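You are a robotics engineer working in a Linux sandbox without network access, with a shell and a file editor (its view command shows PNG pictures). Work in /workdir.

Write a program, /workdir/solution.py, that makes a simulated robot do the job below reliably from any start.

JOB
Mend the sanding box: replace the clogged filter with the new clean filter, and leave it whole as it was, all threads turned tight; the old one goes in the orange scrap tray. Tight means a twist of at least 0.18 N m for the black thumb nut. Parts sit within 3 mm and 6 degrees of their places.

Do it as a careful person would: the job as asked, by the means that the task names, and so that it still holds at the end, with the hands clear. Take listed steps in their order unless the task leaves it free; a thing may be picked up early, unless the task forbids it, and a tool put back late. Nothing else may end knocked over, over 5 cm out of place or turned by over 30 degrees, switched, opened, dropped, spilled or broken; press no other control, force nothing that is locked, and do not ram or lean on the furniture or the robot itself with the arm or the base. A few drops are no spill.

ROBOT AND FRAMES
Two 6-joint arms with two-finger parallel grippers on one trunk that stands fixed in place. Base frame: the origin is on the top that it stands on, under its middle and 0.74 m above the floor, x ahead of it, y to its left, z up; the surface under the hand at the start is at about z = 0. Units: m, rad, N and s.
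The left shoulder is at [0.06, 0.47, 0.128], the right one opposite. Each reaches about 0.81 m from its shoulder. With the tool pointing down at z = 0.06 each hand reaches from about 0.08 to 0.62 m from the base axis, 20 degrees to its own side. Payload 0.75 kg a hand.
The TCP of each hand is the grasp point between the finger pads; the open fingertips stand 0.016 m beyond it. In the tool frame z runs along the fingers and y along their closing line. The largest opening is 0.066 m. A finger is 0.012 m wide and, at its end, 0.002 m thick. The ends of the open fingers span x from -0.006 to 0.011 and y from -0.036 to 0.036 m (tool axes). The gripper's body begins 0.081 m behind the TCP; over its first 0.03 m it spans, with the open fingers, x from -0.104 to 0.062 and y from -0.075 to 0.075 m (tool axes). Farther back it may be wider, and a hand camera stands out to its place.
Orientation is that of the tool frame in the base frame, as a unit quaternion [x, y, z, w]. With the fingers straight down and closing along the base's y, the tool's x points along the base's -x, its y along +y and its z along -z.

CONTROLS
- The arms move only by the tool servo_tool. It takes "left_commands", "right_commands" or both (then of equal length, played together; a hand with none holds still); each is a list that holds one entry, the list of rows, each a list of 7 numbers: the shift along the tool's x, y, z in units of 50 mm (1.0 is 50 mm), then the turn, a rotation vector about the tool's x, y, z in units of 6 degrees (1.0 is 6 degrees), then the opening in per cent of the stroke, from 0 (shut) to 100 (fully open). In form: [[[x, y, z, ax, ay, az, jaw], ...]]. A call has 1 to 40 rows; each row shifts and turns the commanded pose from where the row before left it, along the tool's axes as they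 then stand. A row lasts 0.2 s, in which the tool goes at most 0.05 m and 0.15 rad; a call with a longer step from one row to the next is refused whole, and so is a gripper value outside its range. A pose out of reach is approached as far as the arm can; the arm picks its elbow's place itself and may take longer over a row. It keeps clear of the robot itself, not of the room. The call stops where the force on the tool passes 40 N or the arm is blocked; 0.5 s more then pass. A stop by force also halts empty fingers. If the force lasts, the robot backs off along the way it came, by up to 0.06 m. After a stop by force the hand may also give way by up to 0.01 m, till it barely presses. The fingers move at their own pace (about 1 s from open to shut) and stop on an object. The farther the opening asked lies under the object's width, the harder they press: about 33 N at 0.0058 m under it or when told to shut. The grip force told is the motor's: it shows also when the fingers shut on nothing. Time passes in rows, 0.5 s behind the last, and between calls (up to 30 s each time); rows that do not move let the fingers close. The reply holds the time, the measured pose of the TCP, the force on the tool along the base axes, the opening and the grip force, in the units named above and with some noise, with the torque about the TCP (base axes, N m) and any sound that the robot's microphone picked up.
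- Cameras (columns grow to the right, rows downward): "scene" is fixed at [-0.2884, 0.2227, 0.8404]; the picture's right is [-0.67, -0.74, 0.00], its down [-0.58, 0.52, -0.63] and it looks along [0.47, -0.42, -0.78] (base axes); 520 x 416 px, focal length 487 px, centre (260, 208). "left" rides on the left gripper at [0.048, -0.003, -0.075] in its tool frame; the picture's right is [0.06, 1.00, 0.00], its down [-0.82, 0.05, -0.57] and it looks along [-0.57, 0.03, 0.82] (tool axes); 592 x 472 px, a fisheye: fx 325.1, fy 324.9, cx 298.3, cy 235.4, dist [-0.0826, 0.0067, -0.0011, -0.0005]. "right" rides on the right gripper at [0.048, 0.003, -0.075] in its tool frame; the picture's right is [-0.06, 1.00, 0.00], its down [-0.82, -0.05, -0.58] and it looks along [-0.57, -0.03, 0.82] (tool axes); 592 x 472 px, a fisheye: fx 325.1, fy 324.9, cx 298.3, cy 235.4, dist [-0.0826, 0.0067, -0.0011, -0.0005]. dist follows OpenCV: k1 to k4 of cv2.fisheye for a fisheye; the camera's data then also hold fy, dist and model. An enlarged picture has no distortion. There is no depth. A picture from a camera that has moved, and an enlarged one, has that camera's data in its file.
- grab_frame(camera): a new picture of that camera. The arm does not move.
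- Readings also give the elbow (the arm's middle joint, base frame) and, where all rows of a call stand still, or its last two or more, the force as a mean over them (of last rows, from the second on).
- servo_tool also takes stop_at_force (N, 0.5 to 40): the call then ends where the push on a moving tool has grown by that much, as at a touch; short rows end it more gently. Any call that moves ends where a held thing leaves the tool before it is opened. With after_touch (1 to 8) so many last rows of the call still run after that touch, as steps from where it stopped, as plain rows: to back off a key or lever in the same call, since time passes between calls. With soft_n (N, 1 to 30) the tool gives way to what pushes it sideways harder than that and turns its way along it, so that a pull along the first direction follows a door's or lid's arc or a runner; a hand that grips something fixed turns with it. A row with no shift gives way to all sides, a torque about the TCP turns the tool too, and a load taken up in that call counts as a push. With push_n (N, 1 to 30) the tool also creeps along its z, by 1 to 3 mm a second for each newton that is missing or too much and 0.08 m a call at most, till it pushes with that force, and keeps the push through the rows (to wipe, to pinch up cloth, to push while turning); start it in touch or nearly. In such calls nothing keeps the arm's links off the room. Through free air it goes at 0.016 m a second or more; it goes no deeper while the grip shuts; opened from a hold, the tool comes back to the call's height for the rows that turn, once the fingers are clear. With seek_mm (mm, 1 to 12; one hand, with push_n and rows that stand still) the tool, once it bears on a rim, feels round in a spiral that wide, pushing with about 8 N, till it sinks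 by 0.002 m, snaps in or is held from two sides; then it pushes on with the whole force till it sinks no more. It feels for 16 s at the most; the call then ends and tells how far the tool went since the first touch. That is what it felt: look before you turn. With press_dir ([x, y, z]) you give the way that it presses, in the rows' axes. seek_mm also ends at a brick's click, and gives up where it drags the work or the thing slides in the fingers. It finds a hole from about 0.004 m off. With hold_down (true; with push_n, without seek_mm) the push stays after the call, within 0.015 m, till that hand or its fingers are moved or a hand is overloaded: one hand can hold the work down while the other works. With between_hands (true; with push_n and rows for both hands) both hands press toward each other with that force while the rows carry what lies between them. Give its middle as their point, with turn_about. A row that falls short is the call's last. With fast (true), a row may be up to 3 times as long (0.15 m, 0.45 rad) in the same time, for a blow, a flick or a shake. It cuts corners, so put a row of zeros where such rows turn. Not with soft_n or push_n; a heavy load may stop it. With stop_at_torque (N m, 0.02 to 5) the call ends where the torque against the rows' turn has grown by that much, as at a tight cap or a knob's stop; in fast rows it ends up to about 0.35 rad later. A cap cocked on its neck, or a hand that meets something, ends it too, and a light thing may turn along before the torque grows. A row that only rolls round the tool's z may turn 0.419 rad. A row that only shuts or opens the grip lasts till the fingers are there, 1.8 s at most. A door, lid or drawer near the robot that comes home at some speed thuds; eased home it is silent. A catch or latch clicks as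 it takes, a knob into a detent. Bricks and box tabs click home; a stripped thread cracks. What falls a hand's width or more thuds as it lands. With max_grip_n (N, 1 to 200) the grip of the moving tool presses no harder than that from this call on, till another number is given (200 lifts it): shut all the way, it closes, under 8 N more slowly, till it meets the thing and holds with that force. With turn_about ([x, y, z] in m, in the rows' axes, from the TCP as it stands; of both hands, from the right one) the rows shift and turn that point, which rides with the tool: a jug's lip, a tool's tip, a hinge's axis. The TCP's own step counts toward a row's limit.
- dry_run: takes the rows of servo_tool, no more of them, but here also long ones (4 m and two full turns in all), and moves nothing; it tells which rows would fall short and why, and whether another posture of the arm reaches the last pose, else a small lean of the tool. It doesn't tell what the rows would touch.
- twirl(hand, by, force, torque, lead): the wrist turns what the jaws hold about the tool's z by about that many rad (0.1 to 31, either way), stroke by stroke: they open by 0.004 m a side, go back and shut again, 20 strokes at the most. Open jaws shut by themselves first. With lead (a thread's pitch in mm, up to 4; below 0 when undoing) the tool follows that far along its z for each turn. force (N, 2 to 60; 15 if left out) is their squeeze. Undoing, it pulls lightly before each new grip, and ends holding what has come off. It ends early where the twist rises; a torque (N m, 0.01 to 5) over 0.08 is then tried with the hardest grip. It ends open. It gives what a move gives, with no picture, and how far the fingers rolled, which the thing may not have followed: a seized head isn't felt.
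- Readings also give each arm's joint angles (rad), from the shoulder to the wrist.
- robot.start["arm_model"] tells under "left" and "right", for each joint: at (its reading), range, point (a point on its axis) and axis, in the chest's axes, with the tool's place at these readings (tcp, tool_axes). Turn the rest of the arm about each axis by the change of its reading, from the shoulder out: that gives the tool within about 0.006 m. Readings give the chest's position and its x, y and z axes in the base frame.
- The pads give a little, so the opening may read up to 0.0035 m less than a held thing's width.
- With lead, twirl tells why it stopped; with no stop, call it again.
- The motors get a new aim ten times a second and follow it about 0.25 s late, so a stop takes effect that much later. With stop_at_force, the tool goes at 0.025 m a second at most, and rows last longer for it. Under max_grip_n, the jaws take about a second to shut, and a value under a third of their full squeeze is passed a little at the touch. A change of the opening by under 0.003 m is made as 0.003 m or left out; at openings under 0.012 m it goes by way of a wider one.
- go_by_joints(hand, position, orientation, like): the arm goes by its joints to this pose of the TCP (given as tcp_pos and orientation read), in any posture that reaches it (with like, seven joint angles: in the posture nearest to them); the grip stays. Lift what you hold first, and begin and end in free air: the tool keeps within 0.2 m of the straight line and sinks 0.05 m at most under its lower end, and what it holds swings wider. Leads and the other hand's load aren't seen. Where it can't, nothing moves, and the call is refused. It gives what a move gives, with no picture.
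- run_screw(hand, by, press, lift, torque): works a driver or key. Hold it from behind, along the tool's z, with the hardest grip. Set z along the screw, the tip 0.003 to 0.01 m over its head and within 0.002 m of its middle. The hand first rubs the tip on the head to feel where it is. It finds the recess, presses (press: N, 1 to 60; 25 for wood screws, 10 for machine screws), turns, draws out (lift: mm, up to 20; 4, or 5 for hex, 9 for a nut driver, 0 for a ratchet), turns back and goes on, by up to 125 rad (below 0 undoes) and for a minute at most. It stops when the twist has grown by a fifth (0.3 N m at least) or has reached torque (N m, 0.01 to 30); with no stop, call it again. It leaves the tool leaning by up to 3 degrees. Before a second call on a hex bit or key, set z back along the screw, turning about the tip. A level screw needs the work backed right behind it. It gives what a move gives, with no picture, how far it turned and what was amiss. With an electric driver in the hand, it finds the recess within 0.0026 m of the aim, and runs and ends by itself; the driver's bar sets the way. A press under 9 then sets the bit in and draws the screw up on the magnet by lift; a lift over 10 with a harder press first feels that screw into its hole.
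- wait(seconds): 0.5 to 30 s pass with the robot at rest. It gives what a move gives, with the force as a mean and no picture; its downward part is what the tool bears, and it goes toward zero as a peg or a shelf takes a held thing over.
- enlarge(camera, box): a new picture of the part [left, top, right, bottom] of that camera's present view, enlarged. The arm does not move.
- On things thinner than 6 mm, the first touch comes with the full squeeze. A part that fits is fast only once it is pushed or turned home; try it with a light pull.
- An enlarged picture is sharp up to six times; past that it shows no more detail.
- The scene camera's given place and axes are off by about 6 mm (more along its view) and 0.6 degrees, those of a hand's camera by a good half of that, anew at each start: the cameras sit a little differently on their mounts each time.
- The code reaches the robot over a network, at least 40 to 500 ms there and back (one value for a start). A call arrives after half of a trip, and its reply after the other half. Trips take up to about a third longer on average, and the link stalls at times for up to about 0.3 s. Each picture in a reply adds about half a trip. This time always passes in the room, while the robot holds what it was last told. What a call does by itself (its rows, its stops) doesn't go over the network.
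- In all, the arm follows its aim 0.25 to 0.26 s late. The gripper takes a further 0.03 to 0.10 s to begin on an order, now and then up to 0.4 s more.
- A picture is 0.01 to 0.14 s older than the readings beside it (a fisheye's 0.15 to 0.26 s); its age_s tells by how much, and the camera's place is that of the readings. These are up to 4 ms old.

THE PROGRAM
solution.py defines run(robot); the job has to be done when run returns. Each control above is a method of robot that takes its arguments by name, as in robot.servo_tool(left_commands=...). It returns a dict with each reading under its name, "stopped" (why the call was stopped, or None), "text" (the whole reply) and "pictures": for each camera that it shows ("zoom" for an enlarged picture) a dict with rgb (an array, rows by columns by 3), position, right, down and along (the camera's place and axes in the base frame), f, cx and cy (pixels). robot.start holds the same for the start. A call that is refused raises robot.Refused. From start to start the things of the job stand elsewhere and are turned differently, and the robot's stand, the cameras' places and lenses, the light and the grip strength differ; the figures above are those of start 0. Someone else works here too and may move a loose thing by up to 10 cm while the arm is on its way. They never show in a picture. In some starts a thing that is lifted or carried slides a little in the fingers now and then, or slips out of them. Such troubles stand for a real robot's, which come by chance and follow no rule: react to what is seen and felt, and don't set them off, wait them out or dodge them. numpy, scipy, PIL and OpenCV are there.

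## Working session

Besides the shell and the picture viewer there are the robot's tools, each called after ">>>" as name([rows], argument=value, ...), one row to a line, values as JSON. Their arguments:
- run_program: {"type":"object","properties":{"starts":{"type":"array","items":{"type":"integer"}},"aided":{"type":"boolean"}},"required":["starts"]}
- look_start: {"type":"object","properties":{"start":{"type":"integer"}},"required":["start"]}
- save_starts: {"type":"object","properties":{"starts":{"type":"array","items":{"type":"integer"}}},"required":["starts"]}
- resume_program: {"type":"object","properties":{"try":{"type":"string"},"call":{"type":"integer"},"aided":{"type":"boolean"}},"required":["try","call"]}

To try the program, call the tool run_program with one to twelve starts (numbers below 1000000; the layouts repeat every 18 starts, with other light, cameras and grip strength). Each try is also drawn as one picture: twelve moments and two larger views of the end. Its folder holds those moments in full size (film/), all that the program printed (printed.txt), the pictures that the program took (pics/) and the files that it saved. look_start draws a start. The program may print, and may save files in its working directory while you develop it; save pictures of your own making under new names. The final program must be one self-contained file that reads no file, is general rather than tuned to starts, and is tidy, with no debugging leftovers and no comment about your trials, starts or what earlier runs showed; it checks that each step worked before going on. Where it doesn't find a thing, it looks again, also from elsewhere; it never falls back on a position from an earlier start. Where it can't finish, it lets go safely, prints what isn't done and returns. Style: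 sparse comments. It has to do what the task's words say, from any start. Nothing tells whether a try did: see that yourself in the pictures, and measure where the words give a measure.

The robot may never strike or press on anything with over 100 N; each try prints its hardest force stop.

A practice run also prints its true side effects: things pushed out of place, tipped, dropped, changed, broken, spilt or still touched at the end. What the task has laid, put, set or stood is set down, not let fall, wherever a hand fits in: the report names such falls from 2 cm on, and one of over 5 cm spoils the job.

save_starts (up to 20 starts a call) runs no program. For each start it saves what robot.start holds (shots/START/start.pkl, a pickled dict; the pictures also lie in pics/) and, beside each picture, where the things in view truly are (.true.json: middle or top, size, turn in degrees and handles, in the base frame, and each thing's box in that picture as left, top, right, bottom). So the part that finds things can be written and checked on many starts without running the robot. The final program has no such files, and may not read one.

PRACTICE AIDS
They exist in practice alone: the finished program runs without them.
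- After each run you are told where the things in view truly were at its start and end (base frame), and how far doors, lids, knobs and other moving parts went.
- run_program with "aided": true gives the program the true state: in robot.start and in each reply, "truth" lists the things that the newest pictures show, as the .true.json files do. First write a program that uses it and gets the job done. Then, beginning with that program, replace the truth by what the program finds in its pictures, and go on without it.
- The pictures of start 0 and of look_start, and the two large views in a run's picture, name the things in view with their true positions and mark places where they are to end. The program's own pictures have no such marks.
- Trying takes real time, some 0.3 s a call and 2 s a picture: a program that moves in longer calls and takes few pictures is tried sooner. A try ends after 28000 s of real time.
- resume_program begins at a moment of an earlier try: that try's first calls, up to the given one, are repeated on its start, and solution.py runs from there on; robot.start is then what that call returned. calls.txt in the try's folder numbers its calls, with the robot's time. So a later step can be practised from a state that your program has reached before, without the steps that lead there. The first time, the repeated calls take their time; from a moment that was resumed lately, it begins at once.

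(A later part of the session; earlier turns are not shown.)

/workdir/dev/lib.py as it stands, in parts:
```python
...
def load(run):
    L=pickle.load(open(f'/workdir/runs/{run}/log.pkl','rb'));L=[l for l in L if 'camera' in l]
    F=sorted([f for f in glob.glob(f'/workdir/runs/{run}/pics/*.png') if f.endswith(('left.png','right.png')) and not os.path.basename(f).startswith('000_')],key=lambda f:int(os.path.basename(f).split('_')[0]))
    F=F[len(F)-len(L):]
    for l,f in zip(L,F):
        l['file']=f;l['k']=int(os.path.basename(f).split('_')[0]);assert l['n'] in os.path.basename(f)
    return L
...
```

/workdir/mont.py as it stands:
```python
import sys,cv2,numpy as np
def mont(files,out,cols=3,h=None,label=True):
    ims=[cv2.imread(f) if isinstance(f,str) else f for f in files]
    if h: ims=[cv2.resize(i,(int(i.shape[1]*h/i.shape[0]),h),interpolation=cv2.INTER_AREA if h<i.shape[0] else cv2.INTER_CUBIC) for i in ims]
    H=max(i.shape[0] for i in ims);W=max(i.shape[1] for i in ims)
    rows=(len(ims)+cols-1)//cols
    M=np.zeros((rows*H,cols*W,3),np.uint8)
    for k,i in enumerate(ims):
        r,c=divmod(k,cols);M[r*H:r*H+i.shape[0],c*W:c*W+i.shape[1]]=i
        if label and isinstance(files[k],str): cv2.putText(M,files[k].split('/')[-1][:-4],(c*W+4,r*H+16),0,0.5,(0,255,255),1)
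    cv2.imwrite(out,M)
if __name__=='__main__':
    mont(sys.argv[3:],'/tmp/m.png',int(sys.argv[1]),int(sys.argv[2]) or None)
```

```bash
cd /workdir; grep -n -e stroke -e STOP -e more -e twirl -e 'nut height' -e ===== runs/011_start0/notes.txt | cut -c1-260 | sed -n '12,62p'; ls runs
```

```text
45:189 239 l nut height 0.15 89 [0.05 0.04 7.55] [([0.16, 0.033, 0.1], -139.0, 0), ([0.16, -0.123, 0.094], -90.0, 0)]
51:210 261 l nut height 0.56 92 [ 0.12 -0.22  5.96] [([0.16, 0.033, 0.1], -139.0, 0), ([0.16, -0.123, 0.094], -90.0, 0)]
53:222 276 l stroke 5.5 5.39 26.5 [ 0.82  0.47 12.36] [0.4 2.7 1.7] [0.08, -0.01, 0.04] [([0.16, 0.033, 0.1], -88.0, 0), ([0.16, -0.123, 0.094], -90.0, 0)]
55:231 290 l stroke 4.64 5.39 26.0 [-0.06 -0.45 10.24] [0.8 1.8 4.8] [0.22, -0.04, 0.06] [([0.16, 0.033, 0.099], -36.0, 0), ([0.16, -0.123, 0.094], -90.0, 0)]
57:244 307 l stroke 3.78 5.4 26.7 [-0.11 -0.85 10.43] [0.  1.1 5.5] [-0.16, 0.06, 0.0] [([0.16, 0.033, 0.098], 17.0, 0), ([0.16, -0.123, 0.094], -90.0, 0)]
59:255 322 l stroke 2.92 5.39 26.9 [-0.55 -0.85  7.78] [-1.   3.   7.9] [-0.13, 0.05, 0.02] [([0.16, 0.033, 0.097], 68.0, 0), ([0.16, -0.123, 0.094], -90.0, 0)]
61:264 341 l stroke 2.06 5.39 26.2 [-1.74 -1.96  6.56] [-0.2 -0.1  9.3] [0.03, 0.2, 0.06] [([0.16, 0.034, 0.096], 118.0, 0), ([0.16, -0.122, 0.094], -90.0, 0)]
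63:273 360 l stroke 1.2 5.39 26.5 [-0.36 -0.39  6.92] [-0.9 -1.   5.8] [0.27, -0.09, 0.05] [([0.16, 0.034, 0.095], 169.0, 0), ([0.16, -0.122, 0.094], -90.0, 0)]
65:288 385 l stroke 0.34 5.39 26.9 [-0.76 -0.53  6.23] [-1.   1.4  7.5] [-0.08, 0.13, 0.1] [([0.16, 0.034, 0.095], -140.0, 0), ([0.16, -0.122, 0.094], -90.0, 0)]
68:295 394 l stroke 0.0 0.4 26.5 [-0.34  0.91  7.94] [ 0.2 -0.1  0.2] [0.04, -0.03, -0.19] [([0.16, 0.034, 0.095], -165.0, 0), ([0.16, -0.122, 0.094], -90.0, 0)]
69:295 394 STOP stopped in row 4 (left hand): the torque grew by the amount asked; the commanded pose is now the measured one ["left joints allow a turn about the tool's z of: [5.236, -0.698]", 'stopped in row 4 (left hand): the torque grew by the amount asked
70:296 395 more None ["left joints allow a turn about the tool's z of: [5.236, -0.698]"] [161.9  30.5 108.6] q7 2.29 op 26.2 [-1.2  3.1 -0.7] [-0.15, 0.0, 0.23] [([0.16, 0.034, 0.095], -165.0, 0), ([0.16, -0.122, 0.094], -90.0, 0)] [([0.175, -0.044, 0.056], -9
71:297 396 more None ["left joints allow a turn about the tool's z of: [5.236, -0.698]"] [162.   30.5 108.6] q7 2.25 op 26.2 [-0.2 -0.4  0. ] [0.19, 0.14, 0.26] [([0.16, 0.034, 0.094], -167.0, 0), ([0.16, -0.122, 0.094], -90.0, 0)] [([0.175, -0.044, 0.056], -9
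72:298 397 more None ["left joints allow a turn about the tool's z of: [5.236, -0.873]"] [162.   30.4 108.6] q7 2.22 op 26.2 [ 0.3  2.5 -0.3] [0.03, -0.02, 0.35] [([0.16, 0.034, 0.094], -169.0, 0), ([0.16, -0.122, 0.094], -90.0, 0)] [([0.175, -0.044, 0.056], -
73:299 398 more None ["left joints allow a turn about the tool's z of: [5.061, -0.873]"] [162.   30.4 108.6] q7 2.18 op 26.2 [ 0.4 -0.8  1. ] [0.16, 0.09, 0.36] [([0.16, 0.034, 0.094], -171.0, 0), ([0.16, -0.122, 0.094], -90.0, 0)] [([0.175, -0.044, 0.056], -9
74:300 398 more None ["left joints allow a turn about the tool's z of: [5.061, -0.873]"] [162.   30.4 108.6] q7 2.14 op 26.2 [-0.9  0.6  0.1] [0.18, 0.12, 0.37] [([0.16, 0.034, 0.094], -173.0, 0), ([0.16, -0.122, 0.094], -90.0, 0)] [([0.175, -0.044, 0.056], -9
75:301 399 more None ["left joints allow a turn about the tool's z of: [5.061, -0.873]"] [162.1  30.4 108.6] q7 2.1 op 26.2 [-0.2  0.8  0. ] [0.11, 0.11, 0.43] [([0.16, 0.034, 0.094], -175.0, 0), ([0.16, -0.122, 0.094], -90.0, 0)] [([0.175, -0.044, 0.056], -90
78:308 404 l nut height 0.56 93 [ 0.04 -0.07  0.06] [([0.16, 0.034, 0.094], -175.0, 0), ([0.16, -0.122, 0.094], -90.0, 0)]
79:313 415 ===== taking off the right nut
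84:331 438 r stroke 0.0 -5.38 26.0 [-0.43 -0.26  8.27] [ 4.1  5.1 -1.1] [0.18, 0.16, -0.06] [([0.16, 0.033, 0.094], -175.0, 0), ([0.16, -0.123, 0.095], -143.0, 0)]
86:339 450 r stroke 0.86 -5.39 26.5 [-0.04 -0.01  8.72] [-2.8 -7.1  4.5] [-0.08, -0.09, -0.04] [([0.16, 0.034, 0.094], -175.0, 0), ([0.16, -0.122, 0.096], 163.0, 0)]
88:353 468 r stroke 1.72 -5.38 26.9 [ 0.99 -0.98 10.09] [-0.5 -3.   2.1] [0.04, 0.07, 0.0] [([0.16, 0.034, 0.094], -175.0, 0), ([0.16, -0.122, 0.097], 112.0, 0)]
90:362 481 r stroke 2.58 -5.39 26.5 [-0.33 -0.25 10.51] [3.1 6.1 0.3] [-0.06, 0.18, -0.05] [([0.16, 0.034, 0.094], -175.0, 0), ([0.16, -0.122, 0.098], 61.0, 0)]
92:371 494 r stroke 3.44 -5.38 26.0 [ 0.67 -0.62 11.6 ] [-1.2 -3.7  5.1] [0.0, -0.03, -0.08] [([0.16, 0.034, 0.094], -175.0, 0), ([0.16, -0.122, 0.099], 9.0, 0)]
94:382 509 r stroke 4.3 -5.38 26.7 [-0.7   0.09 12.07] [0.2 4.3 0.6] [0.31, 0.22, -0.05] [([0.16, 0.034, 0.094], -175.0, 0), ([0.16, -0.122, 0.1], -43.0, 0)]
96:389 520 r stroke 5.16 -5.38 26.9 [-0.83  0.66 13.83] [ 1.6  3.1 -0.3] [0.21, 0.27, -0.07] [([0.16, 0.033, 0.094], -175.0, 0), ([0.16, -0.123, 0.1], -95.0, 0)]
98:395 530 r stroke 5.5 -5.39 26.0 [ 0.57 -0.65 11.82] [-0.7 -1.6  0.1] [-0.09, -0.01, 0.01] [([0.16, 0.034, 0.094], -175.0, 0), ([0.16, -0.122, 0.101], -145.0, 0)]
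100:400 534 r nut height 0.21 81 [-1.38 -0.74 16.46] [([0.16, 0.034, 0.094], -175.0, 0), ([0.16, -0.122, 0.1], -145.0, 0)]
106:420 559 r stroke 0.0 -5.39 26.5 [ 0.07 -0.05  6.34] [-1.6 -2.7  0.1] [-0.02, -0.01, 0.02] [([0.16, 0.034, 0.094], -175.0, 0), ([0.16, -0.122, 0.101], 164.0, 0)]
108:427 570 r stroke 0.86 -5.39 26.9 [ 0.89 -0.42  8.12] [-0.9 -3.2  1.2] [-0.13, 0.02, -0.03] [([0.16, 0.034, 0.094], -175.0, 0), ([0.16, -0.122, 0.101], 113.0, 0)]
110:437 584 r stroke 1.72 -5.38 26.2 [-0.99  0.64  9.14] [ 1.   3.6 -0.4] [0.03, -0.05, -0.04] [([0.16, 0.033, 0.094], -175.0, 0), ([0.16, -0.123, 0.101], 63.0, 0)]
112:446 597 r stroke 2.58 -5.4 26.2 [-0.54  0.46  9.76] [ 0.2  2.1 -0.5] [0.07, 0.02, -0.02] [([0.16, 0.033, 0.094], -175.0, 0), ([0.16, -0.122, 0.101], 11.0, 1)]
114:455 610 r stroke 3.44 -5.39 26.9 [-0.54 -0.4  11.21] [0.9 2.7 0. ] [-0.09, 0.0, 0.0] [([0.16, 0.033, 0.094], -175.0, 0), ([0.16, -0.123, 0.101], -41.0, 1)]
116:463 622 r stroke 4.3 -5.39 26.7 [ 0.11 -0.47 10.65] [3.  0.8 7.8] [-0.04, 0.08, 0.02] [([0.16, 0.033, 0.094], -175.0, 0), ([0.16, -0.122, 0.101], -93.0, 1)]
118:469 633 r stroke 5.16 -5.39 26.0 [-0.15  0.27 15.6 ] [-0.1  0.5 -0.7] [0.1, -0.01, -0.01] [([0.16, 0.033, 0.094], -175.0, 0), ([0.16, -0.122, 0.102], -143.0, 0)]
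120:478 647 r stroke 5.5 -5.38 26.7 [ 0.65 -0.53 12.27] [-1.9 -2.2  0.2] [-0.03, 0.01, 0.0] [([0.16, 0.033, 0.094], -175.0, 0), ([0.16, -0.122, 0.101], 165.0, 0)]
122:484 652 r nut height 0.17 84 [-1.02 -0.41 11.07] [([0.16, 0.033, 0.094], -175.0, 0), ([0.16, -0.122, 0.1], 166.0, 0)]
128:504 676 r stroke 0.0 -5.38 26.7 [ 1.26 -0.64  6.59] [ 0.  -2.   1.1] [-0.12, 0.03, 0.03] [([0.16, 0.033, 0.094], -175.0, 0), ([0.16, -0.122, 0.101], 114.0, 0)]
130:511 687 r stroke 0.86 -5.4 26.0 [-0.83 -0.3   8.31] [0.9 3.2 0.5] [-0.01, -0.03, 0.01] [([0.16, 0.033, 0.094], -175.0, 0), ([0.16, -0.123, 0.101], 65.0, 0)]
132:522 702 r stroke 1.72 -5.39 26.7 [ 0.99 -0.85  8.97] [-0.1 -1.1  1.6] [-0.12, 0.04, 0.05] [([0.16, 0.033, 0.094], -175.0, 0), ([0.16, -0.122, 0.101], 15.0, 0)]
134:533 717 r stroke 2.58 -5.39 26.9 [-0.7   0.56  8.64] [2.3 3.  0.9] [0.12, -0.02, 0.0] [([0.16, 0.033, 0.094], -175.0, 0), ([0.16, -0.123, 0.101], -36.0, 0)]
136:539 727 r stroke 3.44 -5.39 26.2 [ 0.38 -0.2  11.02] [-2.9 -6.9 -0.4] [0.07, -0.02, -0.01] [([0.16, 0.033, 0.094], -175.0, 0), ([0.16, -0.122, 0.101], -87.0, 0)]
138:547 738 r stroke 4.3 -5.38 26.5 [-0.14 -0.11 11.02] [0.3 3.3 3.1] [-0.05, 0.09, -0.06] [([0.16, 0.033, 0.094], -175.0, 0), ([0.16, -0.122, 0.101], -138.0, 1)]
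140:554 749 r stroke 5.16 -5.38 26.9 [-0.57  0.01 13.05] [3.1 7.1 0.7] [0.05, -0.03, -0.01] [([0.16, 0.033, 0.094], -175.0, 0), ([0.16, -0.123, 0.101], 170.0, 1)]
142:561 761 r stroke 5.5 -5.39 26.7 [ 0.59 -0.18 12.79] [ 0.1 -3.4  0. ] [-0.08, 0.04, 0.0] [([0.16, 0.033, 0.094], -175.0, 0), ([0.16, -0.122, 0.101], 119.0, 0)]
144:566 764 r nut height 0.46 95 [-0.8   0.35  7.57] [([0.16, 0.033, 0.094], -175.0, 0), ([0.16, -0.122, 0.1], 121.0, 0)]
153:603 805 ===== fitting and tightening the right nut
167:672 879 r nut height 0.69 94 [ 0.18 -0.22  5.97] [([0.16, 0.033, 0.094], -175.0, 0), ([0.16, -0.123, 0.1], 121.0, 0)]
169:684 894 r stroke 5.5 5.38 26.2 [-0.82 -0.49 11.29] [-0.3 -2.5 13.4] [-0.01, 0.04, 0.02] [([0.16, 0.033, 0.094], -175.0, 0), ([0.16, -0.123, 0.1], 174.0, 0)]
171:700 914 r stroke 4.64 5.39 26.7 [ 0.04 -0.56  7.37] [1.2 1.4 1.9] [0.03, -0.2, 0.03] [([0.16, 0.033, 0.094], -175.0, 0), ([0.16, -0.123, 0.099], -133.0, 0)]
173:710 929 r stroke 3.78 5.39 26.7 [-0.66 -0.53  9.59] [-1.2 -4.1  5.8] [0.08, 0.19, 0.03] [([0.16, 0.033, 0.094], -175.0, 0), ([0.16, -0.123, 0.098], -82.0, 0)]
002_start4
003_start4
004_start4
005_start0
005_start14
005_start4
006_start0
006_start14
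007_start0
008_start0
009_start0
009_start1
009_start7
010_start0
010_start1
010_start4
010_start7
011_start0
011_start1
011_start4
011_start7
012_start0
```

```bash
cd /workdir; grep -n -e 'sees box' runs/011_start1/notes.txt | awk '{print $6,$7}' | tr '\n' ';' | cut -c1-600; echo; grep -n -e filter -e tray runs/011_start1/notes.txt | cut -c1-200 | head -20; cat > /tmp/a.py <<'E'
exec(open('/workdir/dev/lib.py').read())
L=load('011_start1')
import re
calls=[int(l.split()[0]) for l in open('/workdir/runs/011_start1/notes.txt') if 'sees clogged' in l or 'sees tray' in l]
fs=[l['file'] for l in L if l['call'] in calls][:5]+['/workdir/shots/1/'+f for f in []]
print(fs); print(glob.glob('/workdir/shots/1/*'),glob.glob('/workdir/shots/1/pics/*'))
os.system('python3 mont.py 3 400 '+' '.join(fs)+' /workdir/shots/1/pics/000_scene.png')
E
python3 /tmp/a.py
```

```text
0.62 562;0.55 476;0.55 469;0.6 291;0.62 283;0.62 299;0.62 306;0.61 309;0.6 309;0.59 308;0.61 308;0.43 455;0.53 455;0.59 338;0.84 525;0.78 485;0.77 482;0.77 467;0.58 220;0.59 222;0.59 218;0.58 221;0.62 225;0.62 233;0.59 224;0.49 219;0.63 226;0.74 460;0.82 332;0.67 539;0.78 315;

74:302 423 ===== putting the clogged filter in the tray
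75:305 430 l sees tray 0.72 275 [182.7  211.35  32.64] -0.08 tilt 0.85 err [-1.97 -0.49  0.54]
76:307 435 l sees tray 0.88 274 [190.08 213.98  32.36] 0.57 tilt 0.07 err [-1.97 -0.49  0.54]
78:311 441 l sees clogged filter 0.54 315 [167.4   12.67  58.37] -89.53 tilt 0.39 err [-2.48 -0.72  0.54]
79:314 444 l sees clogged filter 0.61 254 [167.63  13.38  57.48] -89.49 tilt 0.37 err [-2.48 -0.72  0.54]
80:318 449 l sees clogged filter 0.55 235 [167.4   13.36  59.53] -89.48 tilt 0.41 err [-2.48 -0.72  0.54]
81:321 452 l sees clogged filter 0.58 229 [167.54  13.21  58.82] -89.53 tilt 0.31 err [-2.48 -0.72  0.54]
82:322 454 l grips clogged filter 7.0 [ 0.82 -0.09  1.03  0.   -0.16  0.01]
83:330 467 l sees tray 0.84 64 [208.03 200.3    3.12] 0.31 tilt 0.78 err [-2.48 -0.72  0.54]
84:338 477 l feels clogged filter 0.83 187 [-0.23  0.04 -1.89 -0.09  1.26 -0.19]
87:344 484 l sees tray 0.81 95 [208.03 199.07  -1.52] 0.28 tilt 0.54 err [-2.48 -0.72  0.54]
88:346 486 l feels clogged filter 0.83 183 [ 0.52  0.01  3.06 -0.04  1.64 -0.1 ]
91:352 494 l sees tray 0.6 74 [230.53 197.91  -4.33] 0.11 tilt 0.83 err [-2.48 -0.72  0.54]
108:  File "solution.py", line 905, in scrap_filter
['/workdir/runs/011_start1/pics/347_left.png', '/workdir/runs/011_start1/pics/349_left.png', '/workdir/runs/011_start1/pics/353_left.png', '/workdir/runs/011_start1/pics/356_left.png', '/workdir/runs/011_start1/pics/360_left.png']
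['/workdir/shots/1/start.pkl', '/workdir/shots/1/pics'] ['/workdir/shots/1/pics/000_scene.png', '/workdir/shots/1/pics/000_left.json', '/workdir/shots/1/pics/000_left.png', '/workdir/shots/1/pics/000_scene.json', '/workdir/shots/1/pics/000_scene.true.json', '/workdir/shots/1/pics/000_right.true.json', '/workdir/shots/1/pics/000_right.png', '/workdir/shots/1/pics/000_left.true.json', '/workdir/shots/1/pics/000_right.json']
```

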